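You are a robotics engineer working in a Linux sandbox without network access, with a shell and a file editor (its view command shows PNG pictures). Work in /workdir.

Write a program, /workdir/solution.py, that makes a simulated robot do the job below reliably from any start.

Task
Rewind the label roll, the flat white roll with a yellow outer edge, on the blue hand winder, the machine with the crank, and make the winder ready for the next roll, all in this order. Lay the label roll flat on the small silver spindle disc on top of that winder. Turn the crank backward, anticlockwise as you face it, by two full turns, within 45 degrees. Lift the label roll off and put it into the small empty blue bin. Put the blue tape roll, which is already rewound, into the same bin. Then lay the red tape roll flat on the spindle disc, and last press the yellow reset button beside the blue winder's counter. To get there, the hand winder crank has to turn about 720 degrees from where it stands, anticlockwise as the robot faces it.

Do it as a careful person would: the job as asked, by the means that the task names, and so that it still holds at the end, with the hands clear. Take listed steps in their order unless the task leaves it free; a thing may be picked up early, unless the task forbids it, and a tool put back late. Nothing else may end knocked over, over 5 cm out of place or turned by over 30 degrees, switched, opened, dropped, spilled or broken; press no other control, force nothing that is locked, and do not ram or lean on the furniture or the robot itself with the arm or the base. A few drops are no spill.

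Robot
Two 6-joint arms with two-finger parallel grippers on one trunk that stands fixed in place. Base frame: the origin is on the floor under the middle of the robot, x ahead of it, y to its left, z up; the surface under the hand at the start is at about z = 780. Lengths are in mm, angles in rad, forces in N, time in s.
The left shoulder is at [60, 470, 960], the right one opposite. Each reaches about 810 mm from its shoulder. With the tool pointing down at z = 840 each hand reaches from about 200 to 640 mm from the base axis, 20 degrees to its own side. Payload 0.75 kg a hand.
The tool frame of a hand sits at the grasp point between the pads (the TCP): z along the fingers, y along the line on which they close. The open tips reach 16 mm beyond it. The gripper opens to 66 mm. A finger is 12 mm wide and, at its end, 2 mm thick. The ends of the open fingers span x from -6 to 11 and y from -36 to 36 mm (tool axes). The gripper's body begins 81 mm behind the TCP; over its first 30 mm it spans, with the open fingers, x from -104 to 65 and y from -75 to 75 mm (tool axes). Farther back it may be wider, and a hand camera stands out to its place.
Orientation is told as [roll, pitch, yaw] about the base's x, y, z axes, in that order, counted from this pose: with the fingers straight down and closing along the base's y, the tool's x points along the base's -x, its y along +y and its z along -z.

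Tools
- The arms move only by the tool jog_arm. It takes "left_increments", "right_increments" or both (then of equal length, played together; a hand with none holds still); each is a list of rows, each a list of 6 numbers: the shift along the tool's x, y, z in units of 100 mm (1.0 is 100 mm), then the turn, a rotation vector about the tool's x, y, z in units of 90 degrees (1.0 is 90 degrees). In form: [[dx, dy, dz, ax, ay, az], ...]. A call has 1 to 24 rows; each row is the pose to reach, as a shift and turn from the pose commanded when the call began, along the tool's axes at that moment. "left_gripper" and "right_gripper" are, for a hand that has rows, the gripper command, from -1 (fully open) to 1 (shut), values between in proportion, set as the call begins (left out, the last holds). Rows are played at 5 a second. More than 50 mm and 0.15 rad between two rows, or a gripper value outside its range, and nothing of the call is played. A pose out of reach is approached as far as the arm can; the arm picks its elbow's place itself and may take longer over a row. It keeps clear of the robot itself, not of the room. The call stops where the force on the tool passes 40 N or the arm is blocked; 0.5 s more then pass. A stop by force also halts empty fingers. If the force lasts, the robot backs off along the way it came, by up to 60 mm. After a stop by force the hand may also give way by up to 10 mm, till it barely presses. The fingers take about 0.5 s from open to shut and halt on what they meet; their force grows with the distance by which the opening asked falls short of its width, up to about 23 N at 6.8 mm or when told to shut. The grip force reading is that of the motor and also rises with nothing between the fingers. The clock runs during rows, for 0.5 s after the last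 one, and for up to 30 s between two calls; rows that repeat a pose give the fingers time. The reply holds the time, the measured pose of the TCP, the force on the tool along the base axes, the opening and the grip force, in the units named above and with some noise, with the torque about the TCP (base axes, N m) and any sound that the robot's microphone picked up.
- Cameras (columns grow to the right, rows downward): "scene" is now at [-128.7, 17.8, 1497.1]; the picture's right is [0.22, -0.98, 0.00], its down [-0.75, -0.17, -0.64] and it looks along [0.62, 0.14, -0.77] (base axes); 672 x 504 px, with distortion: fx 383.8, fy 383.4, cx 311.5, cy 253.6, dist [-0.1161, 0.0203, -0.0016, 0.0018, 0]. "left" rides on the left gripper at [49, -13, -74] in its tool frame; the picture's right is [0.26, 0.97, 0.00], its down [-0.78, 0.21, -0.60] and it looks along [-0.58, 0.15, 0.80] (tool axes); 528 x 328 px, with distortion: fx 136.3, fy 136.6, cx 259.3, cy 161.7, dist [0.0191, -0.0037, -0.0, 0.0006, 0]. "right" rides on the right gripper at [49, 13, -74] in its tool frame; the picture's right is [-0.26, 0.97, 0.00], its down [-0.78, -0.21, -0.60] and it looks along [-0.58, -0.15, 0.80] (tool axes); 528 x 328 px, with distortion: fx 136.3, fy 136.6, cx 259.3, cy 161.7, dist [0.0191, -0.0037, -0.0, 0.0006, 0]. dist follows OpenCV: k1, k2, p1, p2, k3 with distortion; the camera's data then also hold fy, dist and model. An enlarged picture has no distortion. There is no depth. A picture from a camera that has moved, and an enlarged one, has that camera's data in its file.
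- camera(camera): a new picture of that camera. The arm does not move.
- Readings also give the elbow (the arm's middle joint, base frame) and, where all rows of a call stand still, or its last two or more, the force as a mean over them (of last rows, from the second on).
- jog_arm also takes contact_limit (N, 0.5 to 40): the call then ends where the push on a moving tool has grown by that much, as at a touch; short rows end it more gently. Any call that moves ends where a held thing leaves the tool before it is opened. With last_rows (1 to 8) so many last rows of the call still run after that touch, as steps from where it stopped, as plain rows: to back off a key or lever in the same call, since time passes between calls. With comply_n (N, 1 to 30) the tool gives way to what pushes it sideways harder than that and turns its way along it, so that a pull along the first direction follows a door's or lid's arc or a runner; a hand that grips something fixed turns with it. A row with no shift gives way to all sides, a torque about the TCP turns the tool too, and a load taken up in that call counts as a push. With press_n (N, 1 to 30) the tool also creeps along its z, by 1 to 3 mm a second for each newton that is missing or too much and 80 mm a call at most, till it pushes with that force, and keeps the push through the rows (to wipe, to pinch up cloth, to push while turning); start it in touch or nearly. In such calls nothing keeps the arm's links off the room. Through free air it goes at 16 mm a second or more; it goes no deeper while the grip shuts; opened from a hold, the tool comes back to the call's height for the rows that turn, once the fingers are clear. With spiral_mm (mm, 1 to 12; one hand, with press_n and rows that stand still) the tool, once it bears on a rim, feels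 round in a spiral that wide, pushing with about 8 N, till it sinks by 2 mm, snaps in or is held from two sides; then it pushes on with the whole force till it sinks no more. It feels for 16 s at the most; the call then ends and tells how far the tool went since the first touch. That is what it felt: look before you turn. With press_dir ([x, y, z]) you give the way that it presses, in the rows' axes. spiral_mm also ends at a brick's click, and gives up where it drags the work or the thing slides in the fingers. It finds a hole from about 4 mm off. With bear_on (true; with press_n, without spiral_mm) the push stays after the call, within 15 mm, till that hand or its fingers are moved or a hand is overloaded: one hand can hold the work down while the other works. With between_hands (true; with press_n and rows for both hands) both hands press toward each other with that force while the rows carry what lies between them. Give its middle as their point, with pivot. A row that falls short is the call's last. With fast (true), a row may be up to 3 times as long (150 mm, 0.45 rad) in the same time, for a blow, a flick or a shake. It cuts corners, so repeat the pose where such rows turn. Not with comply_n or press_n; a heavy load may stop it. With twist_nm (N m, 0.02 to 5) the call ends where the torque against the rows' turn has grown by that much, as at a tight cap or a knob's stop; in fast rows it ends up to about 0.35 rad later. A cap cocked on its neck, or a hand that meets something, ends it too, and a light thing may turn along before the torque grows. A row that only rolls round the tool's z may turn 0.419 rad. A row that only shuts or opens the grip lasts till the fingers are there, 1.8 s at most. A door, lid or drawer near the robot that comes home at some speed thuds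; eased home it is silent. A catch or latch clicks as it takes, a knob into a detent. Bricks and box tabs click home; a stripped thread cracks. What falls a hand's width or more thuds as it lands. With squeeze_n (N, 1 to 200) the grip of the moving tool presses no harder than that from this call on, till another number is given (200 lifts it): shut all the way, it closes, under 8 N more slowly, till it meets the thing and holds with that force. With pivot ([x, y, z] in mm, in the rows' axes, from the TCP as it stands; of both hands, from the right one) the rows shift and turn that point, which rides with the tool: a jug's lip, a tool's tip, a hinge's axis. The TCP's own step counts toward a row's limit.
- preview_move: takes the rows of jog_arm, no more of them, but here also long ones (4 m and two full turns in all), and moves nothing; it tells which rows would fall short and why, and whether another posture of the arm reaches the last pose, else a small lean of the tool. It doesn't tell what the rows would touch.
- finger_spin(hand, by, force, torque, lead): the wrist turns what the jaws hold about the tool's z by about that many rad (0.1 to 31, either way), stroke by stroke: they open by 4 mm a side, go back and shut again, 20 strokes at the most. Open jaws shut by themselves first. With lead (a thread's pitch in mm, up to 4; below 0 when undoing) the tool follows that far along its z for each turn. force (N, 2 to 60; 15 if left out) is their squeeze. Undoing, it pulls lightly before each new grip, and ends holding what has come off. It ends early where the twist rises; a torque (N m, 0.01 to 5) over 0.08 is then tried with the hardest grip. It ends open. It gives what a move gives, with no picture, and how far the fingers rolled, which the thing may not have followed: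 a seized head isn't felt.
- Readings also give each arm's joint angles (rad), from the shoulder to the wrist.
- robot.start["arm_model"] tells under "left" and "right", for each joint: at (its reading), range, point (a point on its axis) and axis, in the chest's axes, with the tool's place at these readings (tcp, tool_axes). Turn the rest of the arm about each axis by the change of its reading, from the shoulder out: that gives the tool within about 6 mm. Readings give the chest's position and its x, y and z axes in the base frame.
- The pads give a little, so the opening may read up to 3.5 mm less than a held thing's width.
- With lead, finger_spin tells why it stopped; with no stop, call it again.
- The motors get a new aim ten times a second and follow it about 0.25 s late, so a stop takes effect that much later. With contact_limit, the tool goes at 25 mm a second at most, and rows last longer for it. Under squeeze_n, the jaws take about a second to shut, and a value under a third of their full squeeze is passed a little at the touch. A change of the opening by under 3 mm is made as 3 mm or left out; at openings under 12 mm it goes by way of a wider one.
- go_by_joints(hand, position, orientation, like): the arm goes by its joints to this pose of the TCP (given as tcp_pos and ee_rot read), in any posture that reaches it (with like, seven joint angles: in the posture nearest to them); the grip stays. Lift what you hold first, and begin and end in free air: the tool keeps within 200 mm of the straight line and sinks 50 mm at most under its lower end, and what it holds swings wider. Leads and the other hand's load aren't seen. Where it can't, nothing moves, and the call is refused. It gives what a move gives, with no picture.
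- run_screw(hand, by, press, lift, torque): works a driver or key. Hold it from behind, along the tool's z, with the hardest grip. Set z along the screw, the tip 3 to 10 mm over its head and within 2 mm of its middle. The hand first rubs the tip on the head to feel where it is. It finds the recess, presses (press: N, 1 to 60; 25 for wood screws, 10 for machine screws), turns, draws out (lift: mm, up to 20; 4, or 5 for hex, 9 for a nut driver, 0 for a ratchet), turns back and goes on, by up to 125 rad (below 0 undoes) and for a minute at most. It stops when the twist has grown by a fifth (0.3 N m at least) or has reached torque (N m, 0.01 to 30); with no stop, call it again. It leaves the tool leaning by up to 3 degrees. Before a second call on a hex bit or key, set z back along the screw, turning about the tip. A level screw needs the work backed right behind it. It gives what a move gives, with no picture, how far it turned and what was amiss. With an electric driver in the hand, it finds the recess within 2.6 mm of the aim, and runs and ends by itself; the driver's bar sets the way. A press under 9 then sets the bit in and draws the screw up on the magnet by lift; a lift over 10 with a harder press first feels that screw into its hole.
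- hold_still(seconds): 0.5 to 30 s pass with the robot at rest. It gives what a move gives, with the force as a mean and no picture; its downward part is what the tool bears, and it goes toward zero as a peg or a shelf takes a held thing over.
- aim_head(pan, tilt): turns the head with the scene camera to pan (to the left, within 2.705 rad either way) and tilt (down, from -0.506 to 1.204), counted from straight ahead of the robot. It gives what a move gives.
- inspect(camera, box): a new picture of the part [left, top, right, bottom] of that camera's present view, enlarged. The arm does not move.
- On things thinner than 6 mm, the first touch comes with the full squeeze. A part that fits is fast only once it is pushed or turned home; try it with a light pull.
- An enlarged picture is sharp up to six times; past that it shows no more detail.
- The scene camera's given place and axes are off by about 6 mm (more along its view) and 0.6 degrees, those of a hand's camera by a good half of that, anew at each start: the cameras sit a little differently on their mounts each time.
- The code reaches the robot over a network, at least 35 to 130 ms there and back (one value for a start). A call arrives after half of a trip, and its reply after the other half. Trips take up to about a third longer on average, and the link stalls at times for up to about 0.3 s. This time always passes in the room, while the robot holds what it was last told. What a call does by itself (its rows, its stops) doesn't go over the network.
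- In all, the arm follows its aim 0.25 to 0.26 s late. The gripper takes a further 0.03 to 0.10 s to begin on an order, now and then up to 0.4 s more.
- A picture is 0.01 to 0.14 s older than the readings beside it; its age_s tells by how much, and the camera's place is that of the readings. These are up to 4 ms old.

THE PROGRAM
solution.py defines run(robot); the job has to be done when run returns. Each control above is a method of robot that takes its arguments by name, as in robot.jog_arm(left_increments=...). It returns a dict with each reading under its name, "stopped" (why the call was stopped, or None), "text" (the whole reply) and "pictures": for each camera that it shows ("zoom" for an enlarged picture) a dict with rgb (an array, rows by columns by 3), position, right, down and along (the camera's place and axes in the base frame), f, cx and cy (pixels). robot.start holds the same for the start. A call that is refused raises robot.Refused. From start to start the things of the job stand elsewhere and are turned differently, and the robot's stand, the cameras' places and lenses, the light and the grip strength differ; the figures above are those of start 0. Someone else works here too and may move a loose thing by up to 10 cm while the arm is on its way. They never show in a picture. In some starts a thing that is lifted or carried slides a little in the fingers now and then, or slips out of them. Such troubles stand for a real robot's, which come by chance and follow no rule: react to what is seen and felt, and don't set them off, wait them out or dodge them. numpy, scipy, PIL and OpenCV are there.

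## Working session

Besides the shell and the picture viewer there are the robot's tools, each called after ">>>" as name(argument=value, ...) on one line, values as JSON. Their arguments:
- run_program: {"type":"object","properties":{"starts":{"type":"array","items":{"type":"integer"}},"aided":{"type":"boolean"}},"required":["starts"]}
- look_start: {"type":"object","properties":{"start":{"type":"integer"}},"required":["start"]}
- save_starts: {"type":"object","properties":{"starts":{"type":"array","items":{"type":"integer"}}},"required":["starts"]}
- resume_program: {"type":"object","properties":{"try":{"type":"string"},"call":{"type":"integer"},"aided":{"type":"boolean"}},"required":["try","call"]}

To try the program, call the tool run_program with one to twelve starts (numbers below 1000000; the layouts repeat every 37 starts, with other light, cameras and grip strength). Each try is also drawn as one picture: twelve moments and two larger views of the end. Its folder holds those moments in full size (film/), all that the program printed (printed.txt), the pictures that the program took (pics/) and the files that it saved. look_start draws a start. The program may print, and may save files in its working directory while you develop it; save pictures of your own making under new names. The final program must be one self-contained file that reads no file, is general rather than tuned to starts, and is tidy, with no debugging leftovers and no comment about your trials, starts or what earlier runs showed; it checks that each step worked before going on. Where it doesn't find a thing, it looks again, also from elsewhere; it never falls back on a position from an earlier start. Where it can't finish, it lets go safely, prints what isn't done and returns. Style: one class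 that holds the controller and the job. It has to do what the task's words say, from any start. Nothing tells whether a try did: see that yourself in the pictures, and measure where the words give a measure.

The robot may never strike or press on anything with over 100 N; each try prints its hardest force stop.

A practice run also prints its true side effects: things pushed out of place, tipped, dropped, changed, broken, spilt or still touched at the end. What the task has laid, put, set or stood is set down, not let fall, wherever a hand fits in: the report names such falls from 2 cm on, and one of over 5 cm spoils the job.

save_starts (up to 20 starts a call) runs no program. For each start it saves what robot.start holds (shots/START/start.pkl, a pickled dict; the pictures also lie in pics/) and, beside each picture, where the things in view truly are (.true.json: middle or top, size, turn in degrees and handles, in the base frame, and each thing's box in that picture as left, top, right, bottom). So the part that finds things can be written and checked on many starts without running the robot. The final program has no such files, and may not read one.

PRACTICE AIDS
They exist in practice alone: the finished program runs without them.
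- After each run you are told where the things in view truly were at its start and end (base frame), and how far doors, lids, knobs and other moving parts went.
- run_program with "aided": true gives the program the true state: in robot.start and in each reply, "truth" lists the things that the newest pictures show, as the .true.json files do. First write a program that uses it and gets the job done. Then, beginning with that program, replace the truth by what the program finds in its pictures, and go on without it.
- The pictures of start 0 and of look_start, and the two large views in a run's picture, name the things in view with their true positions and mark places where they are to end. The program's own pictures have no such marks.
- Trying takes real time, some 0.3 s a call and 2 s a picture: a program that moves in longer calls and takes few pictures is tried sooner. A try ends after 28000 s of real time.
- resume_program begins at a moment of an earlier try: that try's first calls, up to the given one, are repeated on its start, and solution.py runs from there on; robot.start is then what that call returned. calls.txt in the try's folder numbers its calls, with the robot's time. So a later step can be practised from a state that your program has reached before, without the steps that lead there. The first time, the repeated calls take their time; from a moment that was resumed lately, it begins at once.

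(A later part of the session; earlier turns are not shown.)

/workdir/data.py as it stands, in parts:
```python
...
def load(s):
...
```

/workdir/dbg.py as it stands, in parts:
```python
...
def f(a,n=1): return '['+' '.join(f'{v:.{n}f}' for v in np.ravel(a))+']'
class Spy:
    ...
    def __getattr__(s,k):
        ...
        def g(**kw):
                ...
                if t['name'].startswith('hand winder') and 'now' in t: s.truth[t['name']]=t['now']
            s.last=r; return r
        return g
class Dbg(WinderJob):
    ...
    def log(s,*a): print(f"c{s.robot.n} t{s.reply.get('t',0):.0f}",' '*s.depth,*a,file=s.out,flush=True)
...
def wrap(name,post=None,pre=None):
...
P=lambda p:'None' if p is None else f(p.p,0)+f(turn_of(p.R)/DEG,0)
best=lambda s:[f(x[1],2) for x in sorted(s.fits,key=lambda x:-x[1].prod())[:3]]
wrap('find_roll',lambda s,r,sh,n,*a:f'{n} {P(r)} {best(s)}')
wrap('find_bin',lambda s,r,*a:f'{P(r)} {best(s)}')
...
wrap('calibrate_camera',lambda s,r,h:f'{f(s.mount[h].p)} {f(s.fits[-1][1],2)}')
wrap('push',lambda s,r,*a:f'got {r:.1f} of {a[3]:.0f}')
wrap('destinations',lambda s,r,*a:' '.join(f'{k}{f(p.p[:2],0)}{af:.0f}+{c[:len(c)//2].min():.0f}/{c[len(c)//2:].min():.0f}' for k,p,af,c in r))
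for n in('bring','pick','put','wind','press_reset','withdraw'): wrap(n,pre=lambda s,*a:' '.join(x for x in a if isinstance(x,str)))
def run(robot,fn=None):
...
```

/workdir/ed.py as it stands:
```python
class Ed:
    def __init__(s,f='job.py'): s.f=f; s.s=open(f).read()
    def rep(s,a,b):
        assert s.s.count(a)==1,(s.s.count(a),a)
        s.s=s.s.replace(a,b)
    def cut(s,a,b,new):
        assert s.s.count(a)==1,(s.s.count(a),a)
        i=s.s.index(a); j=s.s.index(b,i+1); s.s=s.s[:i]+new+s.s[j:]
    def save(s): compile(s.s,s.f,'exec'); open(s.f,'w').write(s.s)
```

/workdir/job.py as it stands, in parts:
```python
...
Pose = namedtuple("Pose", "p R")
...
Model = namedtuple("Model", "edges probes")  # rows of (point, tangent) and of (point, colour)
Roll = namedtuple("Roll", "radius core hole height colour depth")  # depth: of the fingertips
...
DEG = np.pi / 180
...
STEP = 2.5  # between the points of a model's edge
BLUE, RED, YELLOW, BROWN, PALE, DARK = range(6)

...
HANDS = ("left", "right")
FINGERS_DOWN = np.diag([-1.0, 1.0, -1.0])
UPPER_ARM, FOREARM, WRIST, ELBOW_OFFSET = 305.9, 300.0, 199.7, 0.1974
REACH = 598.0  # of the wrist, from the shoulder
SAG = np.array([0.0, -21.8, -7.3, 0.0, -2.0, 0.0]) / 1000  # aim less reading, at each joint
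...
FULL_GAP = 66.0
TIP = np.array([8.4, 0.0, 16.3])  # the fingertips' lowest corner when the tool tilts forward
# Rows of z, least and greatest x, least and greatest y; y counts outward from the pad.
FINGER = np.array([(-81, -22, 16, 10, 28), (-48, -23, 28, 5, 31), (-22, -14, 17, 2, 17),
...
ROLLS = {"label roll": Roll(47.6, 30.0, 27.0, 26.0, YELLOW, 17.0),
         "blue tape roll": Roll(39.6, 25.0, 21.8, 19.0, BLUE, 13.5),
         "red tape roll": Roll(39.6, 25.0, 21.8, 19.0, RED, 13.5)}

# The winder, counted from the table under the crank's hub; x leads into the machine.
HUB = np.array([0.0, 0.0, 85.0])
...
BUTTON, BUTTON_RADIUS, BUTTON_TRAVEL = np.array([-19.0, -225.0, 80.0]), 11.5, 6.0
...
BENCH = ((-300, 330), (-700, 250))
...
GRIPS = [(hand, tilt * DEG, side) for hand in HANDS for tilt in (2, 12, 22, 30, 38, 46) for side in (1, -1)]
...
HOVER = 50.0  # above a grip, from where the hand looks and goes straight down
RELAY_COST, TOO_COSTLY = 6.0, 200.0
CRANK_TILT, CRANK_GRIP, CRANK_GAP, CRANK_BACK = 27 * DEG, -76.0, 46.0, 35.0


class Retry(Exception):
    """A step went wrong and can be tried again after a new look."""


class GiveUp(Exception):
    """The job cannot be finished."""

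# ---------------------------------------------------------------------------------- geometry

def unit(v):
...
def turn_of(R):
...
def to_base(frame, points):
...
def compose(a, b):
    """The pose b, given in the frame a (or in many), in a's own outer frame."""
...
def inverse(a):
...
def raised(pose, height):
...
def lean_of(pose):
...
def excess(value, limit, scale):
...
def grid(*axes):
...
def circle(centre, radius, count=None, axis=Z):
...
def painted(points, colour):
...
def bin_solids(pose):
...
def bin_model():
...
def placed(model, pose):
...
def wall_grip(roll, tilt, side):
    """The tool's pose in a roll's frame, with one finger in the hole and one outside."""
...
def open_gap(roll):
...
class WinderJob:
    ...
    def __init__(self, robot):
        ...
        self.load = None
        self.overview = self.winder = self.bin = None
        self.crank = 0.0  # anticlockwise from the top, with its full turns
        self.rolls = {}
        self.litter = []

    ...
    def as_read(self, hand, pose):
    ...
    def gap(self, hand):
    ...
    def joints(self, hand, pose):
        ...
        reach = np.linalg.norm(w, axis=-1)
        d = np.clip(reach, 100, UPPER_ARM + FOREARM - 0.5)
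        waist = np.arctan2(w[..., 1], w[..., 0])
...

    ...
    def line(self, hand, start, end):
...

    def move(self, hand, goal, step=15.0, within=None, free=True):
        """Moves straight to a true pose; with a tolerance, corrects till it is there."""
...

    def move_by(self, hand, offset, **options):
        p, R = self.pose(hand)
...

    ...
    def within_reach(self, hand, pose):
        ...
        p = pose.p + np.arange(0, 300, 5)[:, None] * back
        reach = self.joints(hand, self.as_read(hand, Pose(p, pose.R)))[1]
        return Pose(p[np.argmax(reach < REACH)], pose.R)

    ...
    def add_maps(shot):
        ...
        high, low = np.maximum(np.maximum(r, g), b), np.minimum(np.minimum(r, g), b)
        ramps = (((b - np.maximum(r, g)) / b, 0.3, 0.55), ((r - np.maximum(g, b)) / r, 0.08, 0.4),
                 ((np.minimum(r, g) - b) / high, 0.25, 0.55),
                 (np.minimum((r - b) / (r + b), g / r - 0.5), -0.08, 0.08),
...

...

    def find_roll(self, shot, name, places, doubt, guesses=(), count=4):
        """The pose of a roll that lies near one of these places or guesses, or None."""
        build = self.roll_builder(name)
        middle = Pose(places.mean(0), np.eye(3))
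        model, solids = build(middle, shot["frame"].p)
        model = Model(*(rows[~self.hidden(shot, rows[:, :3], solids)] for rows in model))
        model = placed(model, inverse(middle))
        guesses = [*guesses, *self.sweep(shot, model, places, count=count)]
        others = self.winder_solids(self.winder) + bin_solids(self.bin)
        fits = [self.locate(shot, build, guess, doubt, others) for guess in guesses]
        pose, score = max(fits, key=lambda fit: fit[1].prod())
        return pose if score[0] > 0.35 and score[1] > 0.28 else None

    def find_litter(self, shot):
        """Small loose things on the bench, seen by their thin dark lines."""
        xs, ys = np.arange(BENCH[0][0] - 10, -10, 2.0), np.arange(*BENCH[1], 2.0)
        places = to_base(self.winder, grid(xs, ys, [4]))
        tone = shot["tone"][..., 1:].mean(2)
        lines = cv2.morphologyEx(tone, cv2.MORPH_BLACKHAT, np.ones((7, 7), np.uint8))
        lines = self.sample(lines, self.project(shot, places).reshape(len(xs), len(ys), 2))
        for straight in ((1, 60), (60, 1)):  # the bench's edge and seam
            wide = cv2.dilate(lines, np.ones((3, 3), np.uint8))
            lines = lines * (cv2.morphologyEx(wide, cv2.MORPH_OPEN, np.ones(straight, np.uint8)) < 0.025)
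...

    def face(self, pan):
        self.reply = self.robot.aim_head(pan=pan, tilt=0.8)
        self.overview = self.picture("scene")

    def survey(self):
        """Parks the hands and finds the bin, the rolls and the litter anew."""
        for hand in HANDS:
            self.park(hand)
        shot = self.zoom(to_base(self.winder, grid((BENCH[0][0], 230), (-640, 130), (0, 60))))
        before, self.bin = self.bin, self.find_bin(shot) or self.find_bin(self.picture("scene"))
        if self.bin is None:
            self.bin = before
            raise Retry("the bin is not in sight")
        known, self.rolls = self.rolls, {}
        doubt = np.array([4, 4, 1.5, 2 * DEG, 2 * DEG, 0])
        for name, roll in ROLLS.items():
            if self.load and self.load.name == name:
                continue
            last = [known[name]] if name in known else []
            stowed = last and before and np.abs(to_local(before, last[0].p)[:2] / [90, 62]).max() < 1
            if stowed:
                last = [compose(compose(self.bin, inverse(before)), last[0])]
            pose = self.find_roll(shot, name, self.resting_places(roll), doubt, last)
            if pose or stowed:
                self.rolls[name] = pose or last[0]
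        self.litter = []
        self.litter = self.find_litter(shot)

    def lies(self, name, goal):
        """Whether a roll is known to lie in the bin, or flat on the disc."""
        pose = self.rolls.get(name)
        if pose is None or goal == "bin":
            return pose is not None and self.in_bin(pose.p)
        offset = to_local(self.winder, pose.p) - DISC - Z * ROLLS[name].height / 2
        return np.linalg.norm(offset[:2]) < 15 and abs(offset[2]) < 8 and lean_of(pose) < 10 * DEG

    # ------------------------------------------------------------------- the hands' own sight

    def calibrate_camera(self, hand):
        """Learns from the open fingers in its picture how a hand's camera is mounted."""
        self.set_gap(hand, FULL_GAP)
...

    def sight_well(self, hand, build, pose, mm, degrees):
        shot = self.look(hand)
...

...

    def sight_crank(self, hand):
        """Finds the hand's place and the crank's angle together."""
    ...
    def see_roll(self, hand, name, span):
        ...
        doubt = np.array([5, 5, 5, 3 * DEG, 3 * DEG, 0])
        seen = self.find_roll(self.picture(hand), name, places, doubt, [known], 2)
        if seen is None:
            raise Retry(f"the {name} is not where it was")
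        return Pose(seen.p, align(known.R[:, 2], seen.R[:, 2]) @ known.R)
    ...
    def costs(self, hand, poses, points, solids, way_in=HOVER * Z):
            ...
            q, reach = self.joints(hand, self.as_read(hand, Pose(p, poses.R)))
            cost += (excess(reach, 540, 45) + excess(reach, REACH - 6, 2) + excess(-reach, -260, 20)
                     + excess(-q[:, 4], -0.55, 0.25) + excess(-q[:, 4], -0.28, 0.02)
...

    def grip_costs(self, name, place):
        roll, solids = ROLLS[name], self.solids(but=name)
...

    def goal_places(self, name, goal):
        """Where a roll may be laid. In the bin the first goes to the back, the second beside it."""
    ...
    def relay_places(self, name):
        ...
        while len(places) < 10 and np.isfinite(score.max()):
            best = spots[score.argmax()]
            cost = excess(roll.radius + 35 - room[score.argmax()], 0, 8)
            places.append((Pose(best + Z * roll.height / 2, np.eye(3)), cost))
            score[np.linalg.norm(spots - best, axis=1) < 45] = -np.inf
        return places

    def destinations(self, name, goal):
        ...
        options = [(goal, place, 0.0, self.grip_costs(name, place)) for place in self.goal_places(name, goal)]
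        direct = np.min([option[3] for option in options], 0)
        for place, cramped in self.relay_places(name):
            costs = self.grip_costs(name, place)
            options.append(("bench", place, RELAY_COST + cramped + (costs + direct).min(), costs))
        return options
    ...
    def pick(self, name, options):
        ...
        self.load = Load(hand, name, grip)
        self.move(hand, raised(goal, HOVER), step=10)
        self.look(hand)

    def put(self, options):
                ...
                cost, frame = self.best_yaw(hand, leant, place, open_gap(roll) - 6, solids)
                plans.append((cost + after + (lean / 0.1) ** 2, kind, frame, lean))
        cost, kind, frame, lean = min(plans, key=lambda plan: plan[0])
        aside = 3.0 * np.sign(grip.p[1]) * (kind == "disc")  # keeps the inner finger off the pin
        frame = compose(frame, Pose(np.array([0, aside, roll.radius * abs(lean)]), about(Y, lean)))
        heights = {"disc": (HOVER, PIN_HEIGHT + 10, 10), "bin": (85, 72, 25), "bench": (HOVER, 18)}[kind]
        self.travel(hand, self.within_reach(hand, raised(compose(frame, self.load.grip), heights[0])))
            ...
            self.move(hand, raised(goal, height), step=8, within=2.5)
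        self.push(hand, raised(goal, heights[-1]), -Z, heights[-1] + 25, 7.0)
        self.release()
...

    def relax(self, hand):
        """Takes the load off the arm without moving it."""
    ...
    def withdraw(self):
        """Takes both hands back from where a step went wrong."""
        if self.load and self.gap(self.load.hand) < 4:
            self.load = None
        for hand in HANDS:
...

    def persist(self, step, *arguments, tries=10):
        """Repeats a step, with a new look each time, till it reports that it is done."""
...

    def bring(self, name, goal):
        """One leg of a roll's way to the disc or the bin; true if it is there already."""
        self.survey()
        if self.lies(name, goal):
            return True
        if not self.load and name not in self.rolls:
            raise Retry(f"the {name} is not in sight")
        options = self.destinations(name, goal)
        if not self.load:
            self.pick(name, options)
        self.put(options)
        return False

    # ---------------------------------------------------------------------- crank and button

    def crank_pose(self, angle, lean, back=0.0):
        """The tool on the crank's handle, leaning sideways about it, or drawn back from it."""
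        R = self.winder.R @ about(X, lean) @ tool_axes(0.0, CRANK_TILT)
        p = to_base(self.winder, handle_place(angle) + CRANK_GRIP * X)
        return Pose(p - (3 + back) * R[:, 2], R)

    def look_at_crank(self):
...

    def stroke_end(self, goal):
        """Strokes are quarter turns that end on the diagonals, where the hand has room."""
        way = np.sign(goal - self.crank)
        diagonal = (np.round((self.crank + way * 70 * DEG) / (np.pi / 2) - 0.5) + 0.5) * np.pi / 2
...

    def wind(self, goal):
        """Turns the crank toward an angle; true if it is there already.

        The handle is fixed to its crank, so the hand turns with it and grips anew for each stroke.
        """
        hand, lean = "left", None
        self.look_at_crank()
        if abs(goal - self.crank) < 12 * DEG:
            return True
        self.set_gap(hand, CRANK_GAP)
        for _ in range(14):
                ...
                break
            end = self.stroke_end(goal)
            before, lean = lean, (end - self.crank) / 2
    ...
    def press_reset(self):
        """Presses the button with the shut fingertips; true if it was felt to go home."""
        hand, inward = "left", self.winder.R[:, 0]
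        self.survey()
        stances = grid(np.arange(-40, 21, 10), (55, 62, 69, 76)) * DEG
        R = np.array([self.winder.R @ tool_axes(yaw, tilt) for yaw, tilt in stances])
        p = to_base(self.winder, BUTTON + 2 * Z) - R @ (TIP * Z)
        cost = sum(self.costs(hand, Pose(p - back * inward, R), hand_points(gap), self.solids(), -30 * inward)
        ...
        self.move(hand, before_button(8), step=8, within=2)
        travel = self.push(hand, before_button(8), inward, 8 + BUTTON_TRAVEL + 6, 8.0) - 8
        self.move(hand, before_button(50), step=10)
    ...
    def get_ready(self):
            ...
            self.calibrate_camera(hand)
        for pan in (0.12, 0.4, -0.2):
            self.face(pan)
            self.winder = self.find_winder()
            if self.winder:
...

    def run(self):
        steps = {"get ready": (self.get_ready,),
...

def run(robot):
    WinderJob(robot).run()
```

View /workdir/v/a.png

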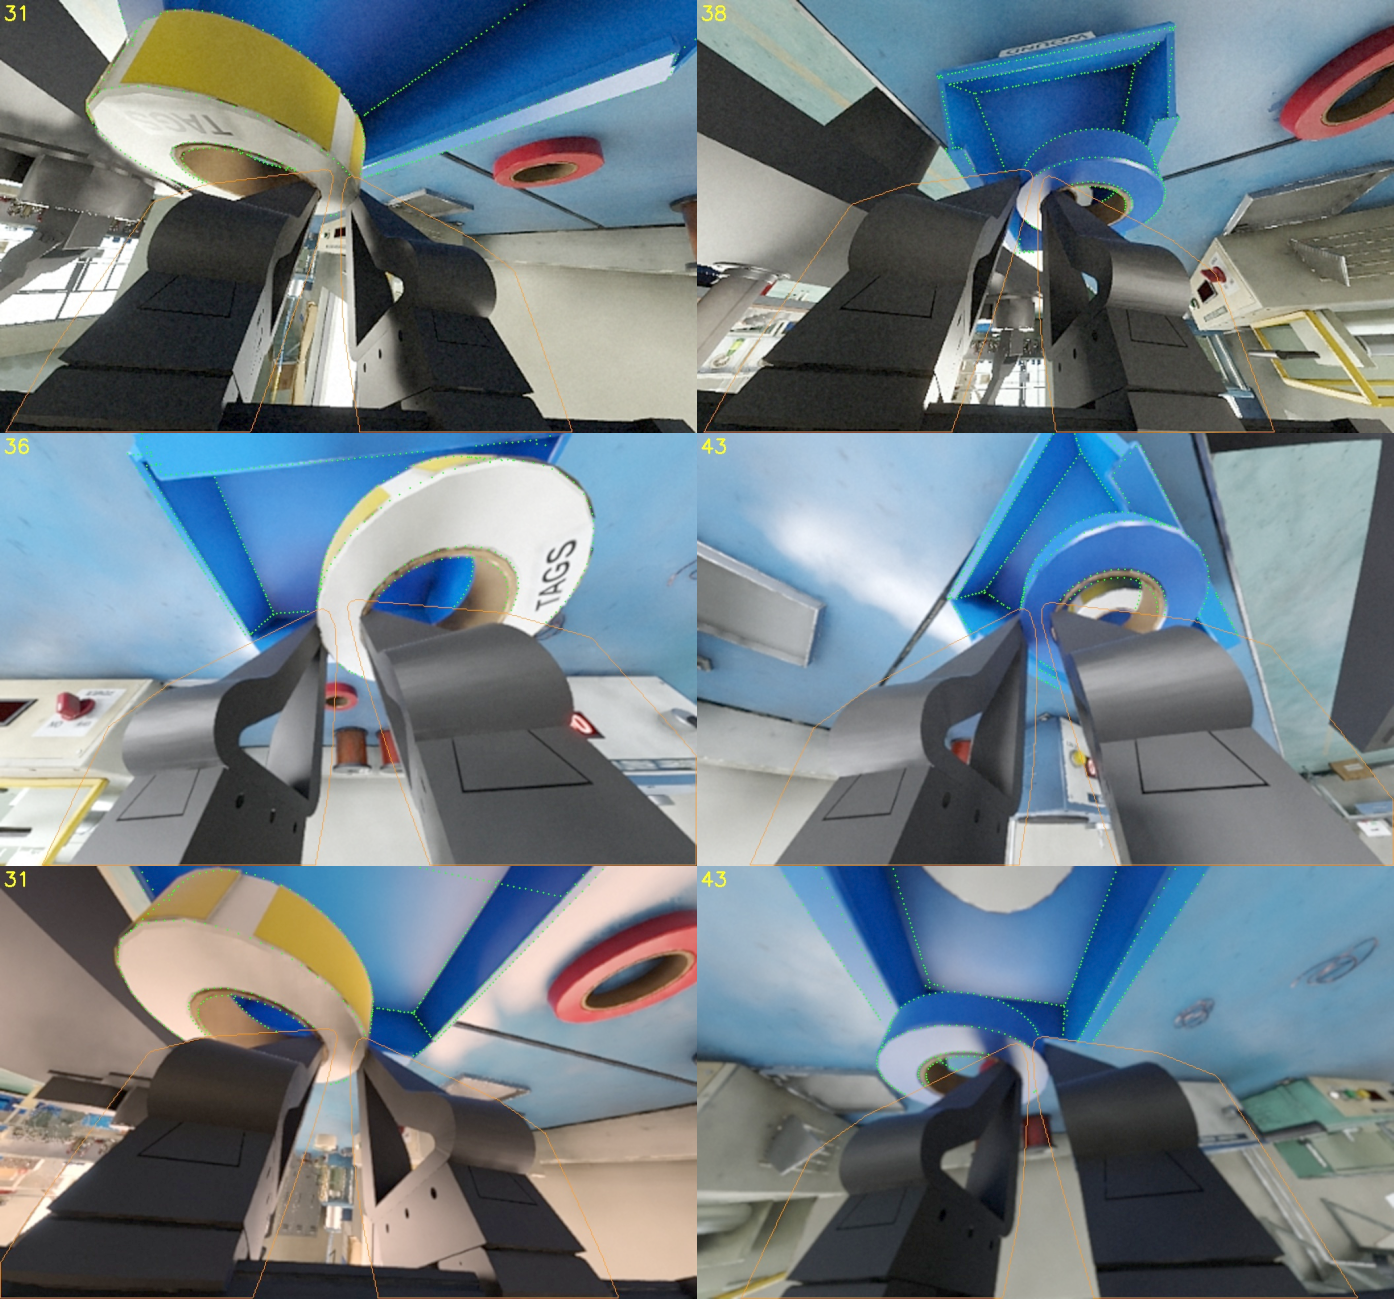

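```bash
cd /workdir; cp job.py v/job_011.py; cat > e1.py <<'E'
from ed import Ed
e=Ed()
e.rep('BLUE, RED, YELLOW, BROWN, PALE, DARK = range(6)','BLUE, BLUISH, RED, YELLOW, BROWN, PALE, DARK = range(7)')
e.rep('REACH = 598.0  # of the wrist, from the shoulder','REACH, FULL_STRETCH = 597.0, 603.5  # of the wrist, from the shoulder')
e.rep("TIP = np.array([8.4, 0.0, 16.3])  # the fingertips' lowest corner when the tool tilts forward",
      "TIP = np.array([8.4, 0.0, 16.3])  # the fingertips' lowest corner when the tool tilts forward\n"
      "NOSE = np.array([-6.0, 0.0, 17.0])  # and their foremost corner")
e.rep('19.0, BLUE, 13.5)','19.0, BLUISH, 13.5)')
e.rep('''         "red tape roll": Roll(39.6, 25.0, 21.8, 19.0, RED, 13.5)}
''','''         "red tape roll": Roll(39.6, 25.0, 21.8, 19.0, RED, 13.5)}
END_PLACES = {"label roll": "bin", "blue tape roll": "bin", "red tape roll": "disc"}
''')
e.rep('''CRANK_TILT, CRANK_GRIP''','''LOOKOUTS = (("right", -170, -430), ("left", -190, -130), ("left", -130, 150))  # from the winder
CRANK_TILT, CRANK_GRIP''')
e.cut('class Retry(Exception):','# -----------','''class Retry(Exception):
    """A step went wrong and can be tried again after a new look."""


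''')
e.rep('''        self.overview = self.winder = self.bin = None
        self.crank = 0.0  # anticlockwise from the top, with its full turns
''','''        self.pan = self.overview = self.winder = self.bin = None
        self.surveyed = None  # the reply after which the bench was last surveyed
        self.crank = 0.0  # anticlockwise from the top, with its full turns
        self.crank_goal = None
''')
e.rep("d = np.clip(reach, 100, UPPER_ARM + FOREARM - 0.5)","d = np.clip(reach, 100, FULL_STRETCH)")
e.cut('    def move(self, hand, goal','    def move_by','''    def reach_for(self, hand, pose):
        return self.joints(hand, self.as_read(hand, pose))[1]

    def move(self, hand, goal, step=15.0, within=None, free=True):
        """Moves straight to a true pose; with a tolerance, corrects till it is there."""
        if within and self.reach_for(hand, goal) > FULL_STRETCH:
            raise Retry(f"the {hand} arm is too short for this way")
        for _ in range(4):
            self.follow(hand, self.line(hand, self.pose(hand), goal), step, free)
            error = np.linalg.norm(self.pose(hand).p - goal.p)
            if within is None or error < within:
                return
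        if error > 7:
            raise Retry(f"the {hand} hand does not get where it should")

''')
e.rep('''        reach = self.joints(hand, self.as_read(hand, Pose(p, pose.R)))[1]
        return Pose(p[np.argmax(reach < REACH)], pose.R)''','''        return Pose(p[np.argmax(self.reach_for(hand, Pose(p, pose.R)) < REACH)], pose.R)''')
e.rep('''        ramps = (((b - np.maximum(r, g)) / b, 0.3, 0.55), ((r - np.maximum(g, b)) / r, 0.08, 0.4),
''','''        blueness = (b - np.maximum(r, g)) / b
        ramps = ((blueness, 0.3, 0.55), (blueness, 0.0, 0.3), ((r - np.maximum(g, b)) / r, 0.08, 0.4),
''')
e.cut('    def find_roll(self','    def find_litter','''    def find_roll(self, shot, name, places, doubt, guesses=(), count=4):
        """The best pose of a roll near one of these places or guesses, and how well it fits."""
        build = self.roll_builder(name)
        middle = Pose(places.mean(0), np.eye(3))
        model, solids = build(middle, shot["frame"].p)
        model = Model(*(rows[~self.hidden(shot, rows[:, :3], solids)] for rows in model))
        model = placed(model, inverse(middle))
        guesses = [*guesses, *self.sweep(shot, model, places, count=count)]
        fits = [self.locate(shot, build, guess, doubt, self.screens()) for guess in guesses]
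        pose, score = max(fits, key=lambda fit: fit[1].prod())
        return pose, score[0] * (score[1] > 0.28)

    def screens(self):
        """What a roll can be hidden behind."""
        return self.winder_solids(self.winder) + bin_solids(self.bin)

    def hidden_share(self, name, pose):
        """How much of a roll at this pose the scene camera cannot see."""
        rim = to_base(pose, circle(np.zeros(3), ROLLS[name].radius, 24)[:, :3])
        return self.hidden(self.overview, rim, self.screens()).mean()

''')
e.cut('    def face(self, pan):','    def lies(self','''    def face(self, pan):
        self.reply = self.robot.aim_head(pan=pan, tilt=0.8)
        self.overview = self.picture("scene")

    def first_found(self, find):
        """Looks from one place after another till find(picture) gives something."""
        for pan in (self.pan - 0.5, self.pan + 0.5):
            self.face(pan)
            found = find(self.overview)
            self.face(self.pan)
            if found:
                return found
        for hand, x, y in LOOKOUTS:
            if not self.holds(hand):
                self.set_gap(hand, FULL_GAP)
                self.travel(hand, compose(self.winder, Pose(np.array([x, y, 190.0]), FINGERS_DOWN)))
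                found = find(self.picture(hand))
                self.park(hand)
                if found:
                    return found
        return None

    def survey(self):
        """Parks the hands and finds the bin, the rolls and the litter anew."""
        for hand in HANDS:
            self.park(hand)
        if self.surveyed is self.reply:
            return
        shot = self.zoom(to_base(self.winder, grid((BENCH[0][0], 230), (-640, 130), (0, 60))))
        found = self.find_bin(shot) or self.first_found(self.find_bin)
        if found is None:
            raise Retry("the bin is not in sight")
        known = {name: compose(compose(found, inverse(self.bin)), pose) if self.in_bin(pose.p) else pose
                 for name, pose in self.rolls.items()}
        self.bin, self.rolls = found, {}
        for name, roll in ROLLS.items():
            if self.load and self.load.name == name:
                continue
            last = [known[name]] if name in known else []
            pose, merit = self.find_roll(shot, name, self.resting_places(roll), LYING, last)
            screened = last and (self.in_bin(last[0].p) or self.hidden_share(name, last[0]) > 0.3)
            if merit > (0.6 if screened else 0.45):
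                self.rolls[name] = pose
            elif screened:
                self.rolls[name] = last[0]
        self.litter = []
        self.litter = self.find_litter(shot)
        self.surveyed = self.reply

    def seek(self, name):
        """Looks from other places for a roll that the survey has missed."""
        def find(shot):
            pose, merit = self.find_roll(shot, name, self.resting_places(ROLLS[name]), 2 * LYING)
            return pose if merit > 0.5 else None

        pose = self.first_found(find)
        if pose is None:
            raise Retry(f"the {name} is not in sight")
        self.rolls[name] = pose
        self.litter = [s for s in self.litter if np.linalg.norm(s.p - pose.p) > ROLLS[name].radius + 15]

''')
e.rep('''# The winder, counted''','''LYING = np.array([4, 4, 1.5, 2 * DEG, 2 * DEG, 0])  # the doubt about a flat roll's first guess

# The winder, counted''')
e.rep('''"red tape roll": "disc"}

LYING''','''"red tape roll": "disc"}
LYING''')
e.cut('    def sight_well(self','    def sight_crank','''    def sight_well(self, hand, build, guesses, mm, degrees, shot):
        """Corrects a hand by a large thing that is known to be at the first of these guesses."""
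        starts = [(guesses[0], k) for k in (0.6, 1, 1.7)] + [(guess, 1) for guess in guesses[1:]]
        seen, score = max((self.sight(shot, hand, build, guess, mm * k, degrees) for guess, k in starts),
                          key=lambda fit: fit[1])
        error = compose(guesses[0], inverse(seen))
        p = self.pose(hand).p
        if score < 0.4 or np.linalg.norm(to_base(error, p) - p) > 38 or np.linalg.norm(turn_of(error.R)) > 0.25:
            raise Retry(f"the {hand} camera does not show what it should")
        self.correct(hand, seen, guesses[0])

    def sight_winder(self, hand, mm, degrees):
        build = partial(self.build_winder, crank=self.crank)
        self.sight_well(hand, build, [self.winder], mm, degrees, self.look(hand))

    def sight_bin(self, hand, mm, degrees):
        """The bin may have been moved, so rival places for it are tried too."""
        shot, steps = self.look(hand), np.arange(-110, 111, 7)
        model = bin_model()
        rim = placed(Model(model.edges[model.edges[:, 2] > 38], model.probes[:0]), self.bin._replace(p=0))
        rivals = self.sweep(shot, rim, self.bin.p + grid(steps, steps, [0]), np.arange(-24, 25, 6) * DEG, 3, 25)
        guesses = [self.bin] + [Pose(p, R @ self.bin.R) for p, R in rivals]
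        self.sight_well(hand, self.build_bin, guesses, mm, degrees, shot)

''')
e.rep('''        seen = self.find_roll(self.picture(hand), name, places, doubt, [known], 2)
        if seen is None:
''','''        seen, merit = self.find_roll(self.picture(hand), name, places, doubt, [known], 2)
        if merit < 0.4:
            del self.rolls[name]
''')
e.rep("cost += (excess(reach, 540, 45) + excess(reach, REACH - 6, 2)","cost += (excess(reach, 545, 25) + excess(reach, REACH - 5, 2)")
e.cut('    def grip_costs(self','    def goal_places','''    def tilt_cost(self, place, tilt):
        """A hand that is tilted far sees little of the bin under it."""
        return (tilt / 0.8) ** 2 + excess(tilt, 25 * DEG, 8 * DEG) * self.in_bin(place.p)

    def grip_costs(self, name, place):
        roll, solids = ROLLS[name], self.solids(but=name)
        return np.array([self.best_yaw(hand, wall_grip(roll, tilt, side), place, open_gap(roll), solids)[0]
                         + self.tilt_cost(place, tilt) for hand, tilt, side in GRIPS])

''')
e.rep('''            best = spots[score.argmax()]
            cost = excess(roll.radius + 35 - room[score.argmax()], 0, 8)
            places.append((Pose(best + Z * roll.height / 2, np.eye(3)), cost))
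            score[np.linalg.norm(spots - best, axis=1) < 45] = -np.inf
''','''            best = score.argmax()
            place = Pose(spots[best] + Z * roll.height / 2, np.eye(3))
            places.append((place, excess(roll.radius + 35 - room[best], 0, 8)
                           + 20 * self.hidden_share(name, place)))
            score[np.linalg.norm(spots - spots[best], axis=1) < 45] = -np.inf
''')
e.rep('''        direct = np.min([option[3] for option in options], 0)
''','''        direct = np.min([option[3] for option in options], 0)
        if not self.load and (direct + self.grip_costs(name, self.rolls[name])).min() < RELAY_COST:
            return options
''')
e.rep("plans.append((cost + after + (lean / 0.1) ** 2, kind, frame, lean))",
      "cost += self.tilt_cost(place, lean_of(leant)) + (lean / 0.1) ** 2\n                plans.append((cost + after, kind, frame, lean))")
e.rep('''        cost, kind, frame, lean = min(plans, key=lambda plan: plan[0])
''','''        cost, kind, frame, lean = min(plans, key=lambda plan: plan[0])
        if cost > 4 * TOO_COSTLY:
            raise Retry(f"there is no way to lay the {name} down")
''')
e.rep("self.move(hand, raised(goal, HOVER), step=10)\n","self.move(hand, self.within_reach(hand, raised(goal, HOVER)), step=10)\n")
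e.cut('        self.push(hand, raised(goal, heights[-1]), -Z','    def relax','''        left_over = heights[-1] - self.push(hand, raised(goal, heights[-1]), -Z, heights[-1] + 25, 7.0, 4.0)
        if not -22 < left_over < (35 if kind == "bin" else 14):
            raise Retry(f"the {name} does not come to rest where it should")
        self.release()

    def push(self, hand, start, direction, length, lag, stride, least=0.0):
        """Feels along a line till the tool trails by lag, and relaxes; gives how far it got.

        Short of the least distance it pushes on till the robot stops it.
        """
        got = 0.0
        for distance in np.arange(stride, length + lag, stride):
            try:
                self.move(hand, Pose(start.p + distance * direction, start.R), step=60, free=False)
            except Retry:
                if self.load and self.gap(hand) < 4:
                    raise
                return max(got, (self.pose(hand).p - start.p) @ direction)
            got = (self.pose(hand).p - start.p) @ direction
            if distance - got > lag and got > least:
                break
        self.relax(hand)
        return got

''')
e.rep('''        """Takes both hands back from where a step went wrong."""
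''','''        """Takes both hands back from where a step went wrong."""
        self.surveyed = None
''')
e.cut('    def persist(self','    # ------------','''    def bring(self, name, goal):
        """One leg of a roll's way to the disc or the bin; true if it is there already."""
        self.survey()
        if self.load and self.load.name != name:
            self.set_aside()
            return False
        if not self.load and name not in self.rolls:
            self.seek(name)
        if self.lies(name, goal):
            return True
        options = self.destinations(name, goal)
        if not self.load:
            self.pick(name, options)
        self.put(options)
        return False

    def set_aside(self):
        """Lays the held roll on a free part of the bench."""
        self.put([("bench", place, cost, None) for place, cost in self.relay_places(self.load.name)])

''')
e.rep('''    def stroke_end(self, goal):
        """Strokes are quarter turns that end on the diagonals, where the hand has room."""
''','''    def stroke_end(self):
        """Strokes are quarter turns that end on the diagonals, where the hand has room."""
        goal = self.crank_goal
''')
e.rep('''    def wind(self, goal):
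        """Turns the crank toward an angle; true if it is there already.
''','''    def wind(self):
        """Turns the crank toward its goal; true if it is there already.
''')
e.rep('''        hand, lean = "left", None
        self.look_at_crank()
''','''        hand, goal, lean = "left", self.crank_goal, None
        if not self.bring("label roll", "disc"):
            return False
        self.look_at_crank()
''')
e.rep("end = self.stroke_end(goal)","end = self.stroke_end()")
e.rep("R @ (TIP * Z)","R @ NOSE")
e.rep("BUTTON + 2 * Z","BUTTON + Z")
e.rep('''        hand, inward = "left", self.winder.R[:, 0]
        self.survey()
''','''        hand, inward = "left", self.winder.R[:, 0]
''')
e.cut('        travel = self.push(hand, before_button(8)','    # -----------','''        travel = self.push(hand, before_button(8), inward, 8 + BUTTON_TRAVEL + 6, 4.0, 2.5, 11.0) - 8
        self.move(hand, before_button(50), step=10)
        return 2 < travel < BUTTON_TRAVEL + 4.5

''')
e.rep('''        for pan in (0.12, 0.4, -0.2):
            self.face(pan)
''','''        for self.pan in (0.12, 0.5, -0.3):
            self.face(self.pan)
''')
e.rep('''        self.look_at_crank()
        self.survey()
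''','''        self.look_at_crank()
        self.crank_goal = self.crank + 4 * np.pi
        self.survey()
''')
e.cut('    def run(self):','def run(robot)','''    def all_in_place(self):
        """True if all rolls are where they are to end; else one of them is moved on."""
        return all(self.bring(name, goal) for name, goal in END_PLACES.items())

    def finish(self):
        return self.all_in_place() and self.press_reset() and self.all_in_place()

    def persist(self, step, tries=12):
        """Repeats a step, with a new look each time, till it reports that it is done."""
        troubled = False
        for _ in range(tries):
            try:
                if troubled:
                    troubled = False
                    self.withdraw()
                if step():
                    return True
            except (Retry, self.robot.Refused) as why:
                troubled = True
                print(f"A step went wrong: {why}")
        return False

    def let_go(self):
        """Lays down what is held and takes the hands clear."""
        self.withdraw()
        if self.load:
            self.set_aside()
        for hand in HANDS:
            self.set_gap(hand, FULL_GAP)
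            self.park(hand)
        return True

    def run(self):
        steps = [("find the winder and the bin", self.get_ready),
                 ("lay the label roll on the disc", partial(self.bring, "label roll", "disc")),
                 ("turn the crank back by two turns", self.wind),
                 ("put the label roll into the bin", partial(self.bring, "label roll", "bin")),
                 ("put the blue tape roll into the bin", partial(self.bring, "blue tape roll", "bin")),
                 ("lay the red tape roll on the disc", partial(self.bring, "red tape roll", "disc")),
                 ("press the reset button", self.finish)]
        while steps and self.persist(steps[0][1]):
            steps.pop(0)
        if steps:
            self.persist(self.let_go, tries=4)
            print("Not done: " + "; ".join(title for title, _ in steps) + ".")
        else:
            print("The job is done.")


''')
e.save()
d=Ed('dbg.py')
d.rep("f'{n} {P(r)} {best(s)}')","f'{n} {P(r[0])} {r[1]:.2f} {best(s)}')")
d.rep("wrap('push',lambda s,r,*a:f'got {r:.1f} of {a[3]:.0f}')","wrap('push',lambda s,r,*a:f'got {r:.1f} of {a[3]:.0f} truth {s.robot.truth}')")
d.rep("for n in('bring','pick','put','wind','press_reset','withdraw')","for n in('bring','pick','put','wind','press_reset','withdraw','seek','let_go')")
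d.rep("s.last=r; return r","""ex={a:b for a,b in r.items() if b and a not in s.start and a not in('truth','pictures')}
            if ex or r.get('stopped'): s._o.log('REPLY',k,str(ex)[:150],r.get('stopped'))
            s.last=r; return r""")
d.save()
E
python3 e1.py && cat > t1.py <<'E'
import sys,time,numpy as np,cv2
from job import *
from data import load
np.set_printoptions(precision=2,suppress=True,linewidth=200)
class Fake:
    Refused=Exception
    def __init__(s,d): s.start=d
    def camera(s,camera): return {'pictures':s.start['pictures']}
    def inspect(s,camera,box): return {'pictures':{'zoom':s.start['pictures']['scene']}}
class J(WinderJob):
    def locate(s,*a,**k):
        r=super().locate(*a,**k); s.fits.append(r); return r
def one(s):
    d,T=load(s); j=J(Fake(d)); j.fits=[]; t=time.time(); j.overview=sh=j.picture('scene')
    j.winder=j.find_winder()
    if j.winder is None: print(s,'no winder'); j.winder=Pose(T['pivot']-[0,0,85.],np.eye(3))
    e=j.winder.p-T['pivot']
    j.bin=j.find_bin(sh)
    o=f"{s} "
    if j.bin is None: return o+'no bin'
    for n in ROLLS:
        j.fits=[]; p,m=j.find_roll(sh,n,j.resting_places(ROLLS[n]),LYING)
        far=[f[1] for f in j.fits if np.linalg.norm(f[0].p-T[n.split()[0]])>35]
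        b=max(j.fits,key=lambda f:f[1].prod())[1]
        ok=[f[0] for f in far if f[1]>.28]
        o+=f"{n[0]}{np.linalg.norm((p.p-T[n.split()[0]])[:2]):3.0f} {b[0]:.2f} {b[1]:.2f} ({max(ok,default=0):.2f}) "
    return o
if __name__=='__main__':
    from multiprocessing import Pool
    for o in Pool(2).map(one,list(map(int,sys.argv[1:])) or range(37)): print(o)
E
OMP_NUM_THREADS=1 python3 t1.py
```

```text
0 l  3 0.81 0.70 (0.00) b  4 0.69 0.75 (0.40) r  4 0.84 0.69 (0.35) 
1 l 10 0.92 0.76 (0.00) b 10 0.80 0.86 (0.43) r 10 0.87 0.90 (0.27) 
2 l  5 0.82 0.75 (0.00) b  6 0.77 0.78 (0.34) r  6 0.87 0.83 (0.55) 
3 l  5 0.86 0.70 (0.00) b  9 0.66 0.56 (0.27) r 10 0.69 0.79 (0.10) 
4 l 12 0.89 0.73 (0.00) b 18 0.78 0.73 (0.82) r 18 0.83 0.81 (0.31) 
5 l  2 0.74 0.73 (0.00) b  4 0.66 0.71 (0.34) r  4 0.78 0.68 (0.00) 
6 l 14 0.80 0.70 (0.00) b 16 0.78 0.72 (0.31) r 15 0.88 0.79 (0.29) 
7 l 12 0.76 0.69 (0.00) b 16 0.65 0.71 (0.23) r 18 0.86 0.74 (0.37) 
8 l 20 0.82 0.71 (0.00) b 20 0.81 0.68 (0.30) r 20 0.65 0.72 (0.00) 
9 l  4 0.86 0.75 (0.45) b  1 0.59 0.66 (0.25) r  2 0.83 0.87 (0.13) 
10 l  9 0.79 0.70 (0.00) b 12 0.75 0.70 (0.32) r 14 0.89 0.84 (0.38) 
11 l  7 0.82 0.73 (0.00) b  7 0.67 0.76 (0.47) r  6 0.77 0.51 (0.27) 
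12 l  9 0.91 0.76 (0.00) b  7 0.75 0.76 (0.35) r  6 0.83 0.70 (0.31) 
13 l  7 0.75 0.75 (0.00) b  9 0.74 0.75 (0.38) r 11 0.87 0.83 (0.31) 
14 l  6 0.77 0.69 (0.00) b  5 0.77 0.79 (0.37) r 10 0.85 0.80 (0.34) 
15 l  5 0.85 0.69 (0.00) b  4 0.71 0.71 (0.37) r  3 0.89 0.82 (0.36) 
16 l 15 0.82 0.75 (0.00) b 17 0.71 0.70 (0.41) r 21 0.85 0.70 (0.38) 
17 l  7 0.81 0.76 (0.00) b  9 0.81 0.78 (0.40) r 11 0.88 0.88 (0.28) 
18 l 14 0.75 0.67 (0.00) b 13 0.78 0.76 (0.36) r 13 0.87 0.77 (0.37) 
19 l  5 0.82 0.75 (0.00) b  7 0.62 0.72 (0.30) r 10 0.88 0.82 (0.33) 
20 l  1 0.71 0.75 (0.31) b  2 0.64 0.76 (0.26) r  2 0.74 0.87 (0.27) 
21 l  4 0.86 0.71 (0.00) b  6 0.71 0.74 (0.46) r  7 0.85 0.69 (0.36) 
22 l  6 0.88 0.76 (0.00) b  3 0.66 0.76 (0.25) r  1 0.82 0.89 (0.07) 
23 l 15 0.83 0.71 (0.00) b 17 0.73 0.74 (0.33) r 19 0.89 0.82 (0.30) 
24 l 14 0.79 0.61 (0.00) b 98 0.62 0.49 (0.62) r 18 0.62 0.48 (0.00) 
25 l 10 0.85 0.72 (0.00) b 11 0.67 0.62 (0.32) r 11 0.75 0.75 (0.19) 
26 l 17 0.81 0.69 (0.26) b 24 0.60 0.70 (0.29) r 29 0.86 0.89 (0.56) 
27 l 16 0.79 0.73 (0.00) b 22 0.68 0.81 (0.28) r 28 0.87 0.83 (0.33) 
28 l  8 0.80 0.73 (0.00) b  9 0.75 0.70 (0.33) r  8 0.88 0.82 (0.36) 
29 l 10 0.90 0.70 (0.00) b 11 0.59 0.56 (0.29) r 13 0.85 0.83 (0.31) 
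30 l  4 0.83 0.59 (0.00) b  3 0.69 0.48 (0.82) r  3 0.81 0.50 (0.32) 
31 l 18 0.82 0.72 (0.46) b 19 0.70 0.78 (0.61) r 17 0.63 0.29 (0.00) 
32 l  7 0.79 0.68 (0.00) b 11 0.70 0.73 (0.33) r 15 0.87 0.71 (0.31) 
33 l 10 0.75 0.66 (0.00) b  5 0.77 0.57 (0.32) r  7 0.84 0.73 (0.38) 
34 l 10 0.81 0.73 (0.00) b 14 0.76 0.58 (0.33) r 15 0.88 0.76 (0.34) 
35 l 10 0.81 0.72 (0.00) b 10 0.77 0.84 (0.47) r 10 0.91 0.91 (0.14) 
36 l 18 0.89 0.70 (0.00) b 27 0.75 0.83 (0.77) r 30 0.77 0.72 (0.41) 
```

```bash
cd /workdir; cat > t6.py <<'E'
from t1 import *
ims=[]
for s in (24,30,31,4,36,2,26,11):
    d,T=load(s); j=J(Fake(d)); sh=j.picture('scene')
    c=j.project(sh,((T['blue']+T['red'])/2)[None])[0].astype(int)
    im=cv2.resize(sh['rgb'][c[1]-40:c[1]+40,c[0]-55:c[0]+55,::-1],None,fx=3,fy=3,interpolation=cv2.INTER_CUBIC); cv2.putText(im,str(s),(5,25),0,.8,(0,255,255),2); ims.append(im)
cv2.imwrite('v/a.png',np.vstack([np.hstack(ims[:4]),np.hstack(ims[4:])]))
E
python3 t6.py
```

```text
(no output)
```

View /workdir/v/a.png

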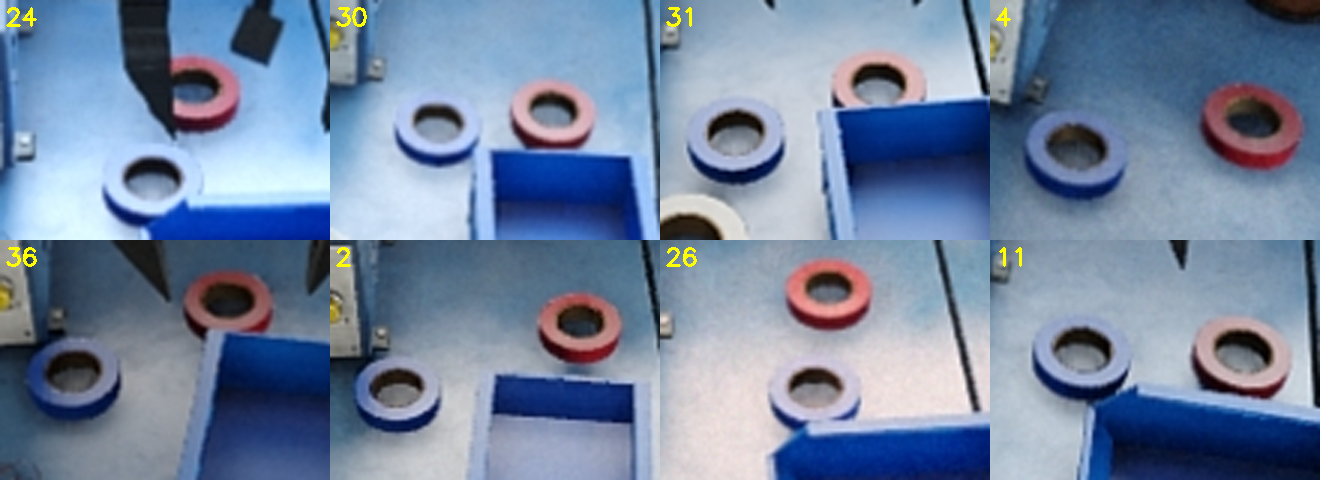

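```bash
cd /workdir; cat > e1.py <<'E'
from ed import Ed
e=Ed()
e.cut('''    probes = [painted(circle(0.2 * top''','''    return Model(np''','''    outer, inner = circle(0.2 * top, roll.radius, 48), circle(0.4 * top, roll.hole, 36)
    toward = unit(eye * [1, 1, 0])
    probes = [painted(outer[outer[:, :3] @ toward > 0.5 * roll.radius], roll.colour),
              painted(inner[inner[:, :3] @ toward < -0.3 * roll.hole], BROWN),
              painted(circle(top, (roll.radius + roll.core) / 2, 14), face)]
''')
e.cut('        blueness = ','    @staticmethod\n    def project','''        blue, red = (b - np.maximum(r, g)) / b, (r - np.maximum(g, b)) / r
        ramps = {BLUE: (blue, 0.3, 0.55), BLUISH: (blue, -0.02, 0.25), RED: (red, 0.02, 0.3),
                 YELLOW: ((np.minimum(r, g) - b) / high, 0.25, 0.55),
                 BROWN: (np.minimum((r - b) / (r + b), g / r - 0.5), -0.08, 0.08),
                 PALE: (np.minimum(low / high, high + 0.4), 0.65, 0.85),
                 DARK: (np.minimum(low / high, 1.05 - high), 0.5, 0.75)}
        rivals = (BLUISH, RED)  # glare pales both, so each also counts against the other
        shot["colours"] = {colour: np.clip((v - a) / (z - a), -0.7 * (colour in rivals), 1)
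                           for colour, (v, a, z) in ramps.items()}

''')
e.rep('''                pixels = self.project(shot, (model.probes[model.probes[:, 3] == k, :3] - pivot) @ Rt + centre)
                colour *= (0.03 + 0.97 * self.sample(shot["colours"][k], pixels).mean(1)) ** (1 / len(wanted))
''','''                probes = (model.probes[model.probes[:, 3] == k, :3] - pivot) @ Rt + centre
                share = self.sample(shot["colours"][k], self.project(shot, probes)).mean(1)
                colour *= (0.03 + 0.97 * np.maximum(share, 0)) ** (1 / len(wanted))
''')
e.save()
E
python3 e1.py; OMP_NUM_THREADS=1 python3 t1.py
```

```text
0 l  3 0.81 0.83 (0.00) b  4 0.69 0.86 (0.38) r  3 0.85 0.83 (0.34) 
1 l 10 0.92 0.88 (0.00) b 10 0.80 0.97 (0.44) r 10 0.87 1.00 (0.27) 
2 l  5 0.82 0.87 (0.00) b  5 0.77 0.90 (0.34) r  6 0.87 0.97 (0.55) 
3 l  5 0.86 0.80 (0.00) b  9 0.66 0.69 (0.23) r 10 0.70 0.87 (0.60) 
4 l 12 0.89 0.87 (0.00) b 17 0.77 0.86 (0.52) r 19 0.83 0.98 (0.32) 
5 l  2 0.74 0.86 (0.00) b  4 0.65 0.86 (0.31) r  4 0.78 0.80 (0.00) 
6 l 14 0.80 0.82 (0.00) b 16 0.78 0.82 (0.32) r 15 0.88 0.98 (0.32) 
7 l 12 0.75 0.81 (0.00) b 16 0.66 0.82 (0.24) r 18 0.85 0.87 (0.58) 
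8 l 20 0.83 0.83 (0.00) b 20 0.81 0.82 (0.42) r 20 0.64 0.84 (0.00) 
9 l  4 0.86 0.86 (0.00) b  2 0.61 0.80 (0.28) r  2 0.83 0.98 (0.52) 
10 l 10 0.79 0.82 (0.00) b 12 0.75 0.79 (0.29) r 14 0.89 0.97 (0.38) 
11 l  7 0.82 0.87 (0.00) b  6 0.68 0.90 (0.46) r  6 0.78 0.66 (0.29) 
12 l  9 0.91 0.89 (0.00) b  7 0.75 0.90 (0.36) r  6 0.83 0.86 (0.32) 
13 l  7 0.76 0.89 (0.00) b  9 0.75 0.85 (0.38) r 11 0.87 0.95 (0.26) 
14 l  6 0.77 0.82 (0.00) b  5 0.76 0.92 (0.39) r 10 0.85 0.94 (0.53) 
15 l  5 0.85 0.80 (0.00) b  4 0.71 0.82 (0.36) r  3 0.89 0.98 (0.31) 
16 l 15 0.82 0.88 (0.00) b 17 0.71 0.83 (0.41) r 21 0.85 0.86 (0.38) 
17 l  7 0.81 0.89 (0.00) b  9 0.81 0.91 (0.39) r 11 0.87 0.98 (0.29) 
18 l 13 0.76 0.78 (0.00) b 13 0.77 0.88 (0.33) r 13 0.87 0.94 (0.55) 
19 l  5 0.82 0.88 (0.00) b  7 0.62 0.83 (0.27) r 10 0.88 0.94 (0.33) 
20 l  2 0.71 0.88 (0.32) b  2 0.64 0.82 (0.27) r  2 0.74 0.98 (0.55) 
21 l  4 0.87 0.82 (0.00) b  6 0.70 0.85 (0.44) r  7 0.85 0.82 (0.35) 
22 l  6 0.88 0.89 (0.00) b  3 0.65 0.87 (0.21) r  1 0.82 0.99 (0.58) 
23 l 15 0.83 0.83 (0.00) b 17 0.73 0.86 (0.34) r 19 0.89 0.98 (0.32) 
24 l 14 0.78 0.74 (0.00) b 73 0.37 0.60 (0.51) r 18 0.62 0.54 (0.00) 
25 l 10 0.84 0.86 (0.00) b 10 0.69 0.77 (0.31) r 11 0.75 0.90 (0.20) 
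26 l 17 0.81 0.82 (0.25) b 25 0.60 0.78 (0.28) r 29 0.86 0.98 (0.51) 
27 l 16 0.78 0.86 (0.00) b 22 0.68 0.88 (0.30) r 28 0.87 0.98 (0.28) 
28 l  8 0.80 0.85 (0.00) b  9 0.75 0.80 (0.28) r  9 0.88 0.91 (0.60) 
29 l 10 0.90 0.82 (0.00) b 10 0.62 0.73 (0.30) r 12 0.85 0.91 (0.63) 
30 l  4 0.83 0.73 (0.00) b  3 0.70 0.58 (0.62) r  3 0.81 0.68 (0.32) 
31 l 18 0.82 0.85 (0.45) b 18 0.69 0.89 (0.43) r 17 0.66 0.40 (0.00) 
32 l  8 0.79 0.80 (0.00) b 11 0.69 0.85 (0.35) r 15 0.86 0.87 (0.30) 
33 l 10 0.75 0.78 (0.00) b  5 0.78 0.65 (0.33) r  7 0.84 0.93 (0.39) 
34 l  9 0.81 0.85 (0.00) b 14 0.76 0.73 (0.33) r 15 0.88 0.95 (0.31) 
35 l 10 0.80 0.85 (0.00) b 10 0.77 0.94 (0.28) r 10 0.91 1.00 (0.59) 
36 l 18 0.88 0.80 (0.00) b 27 0.75 0.94 (0.37) r 30 0.77 0.71 (0.56) 
```

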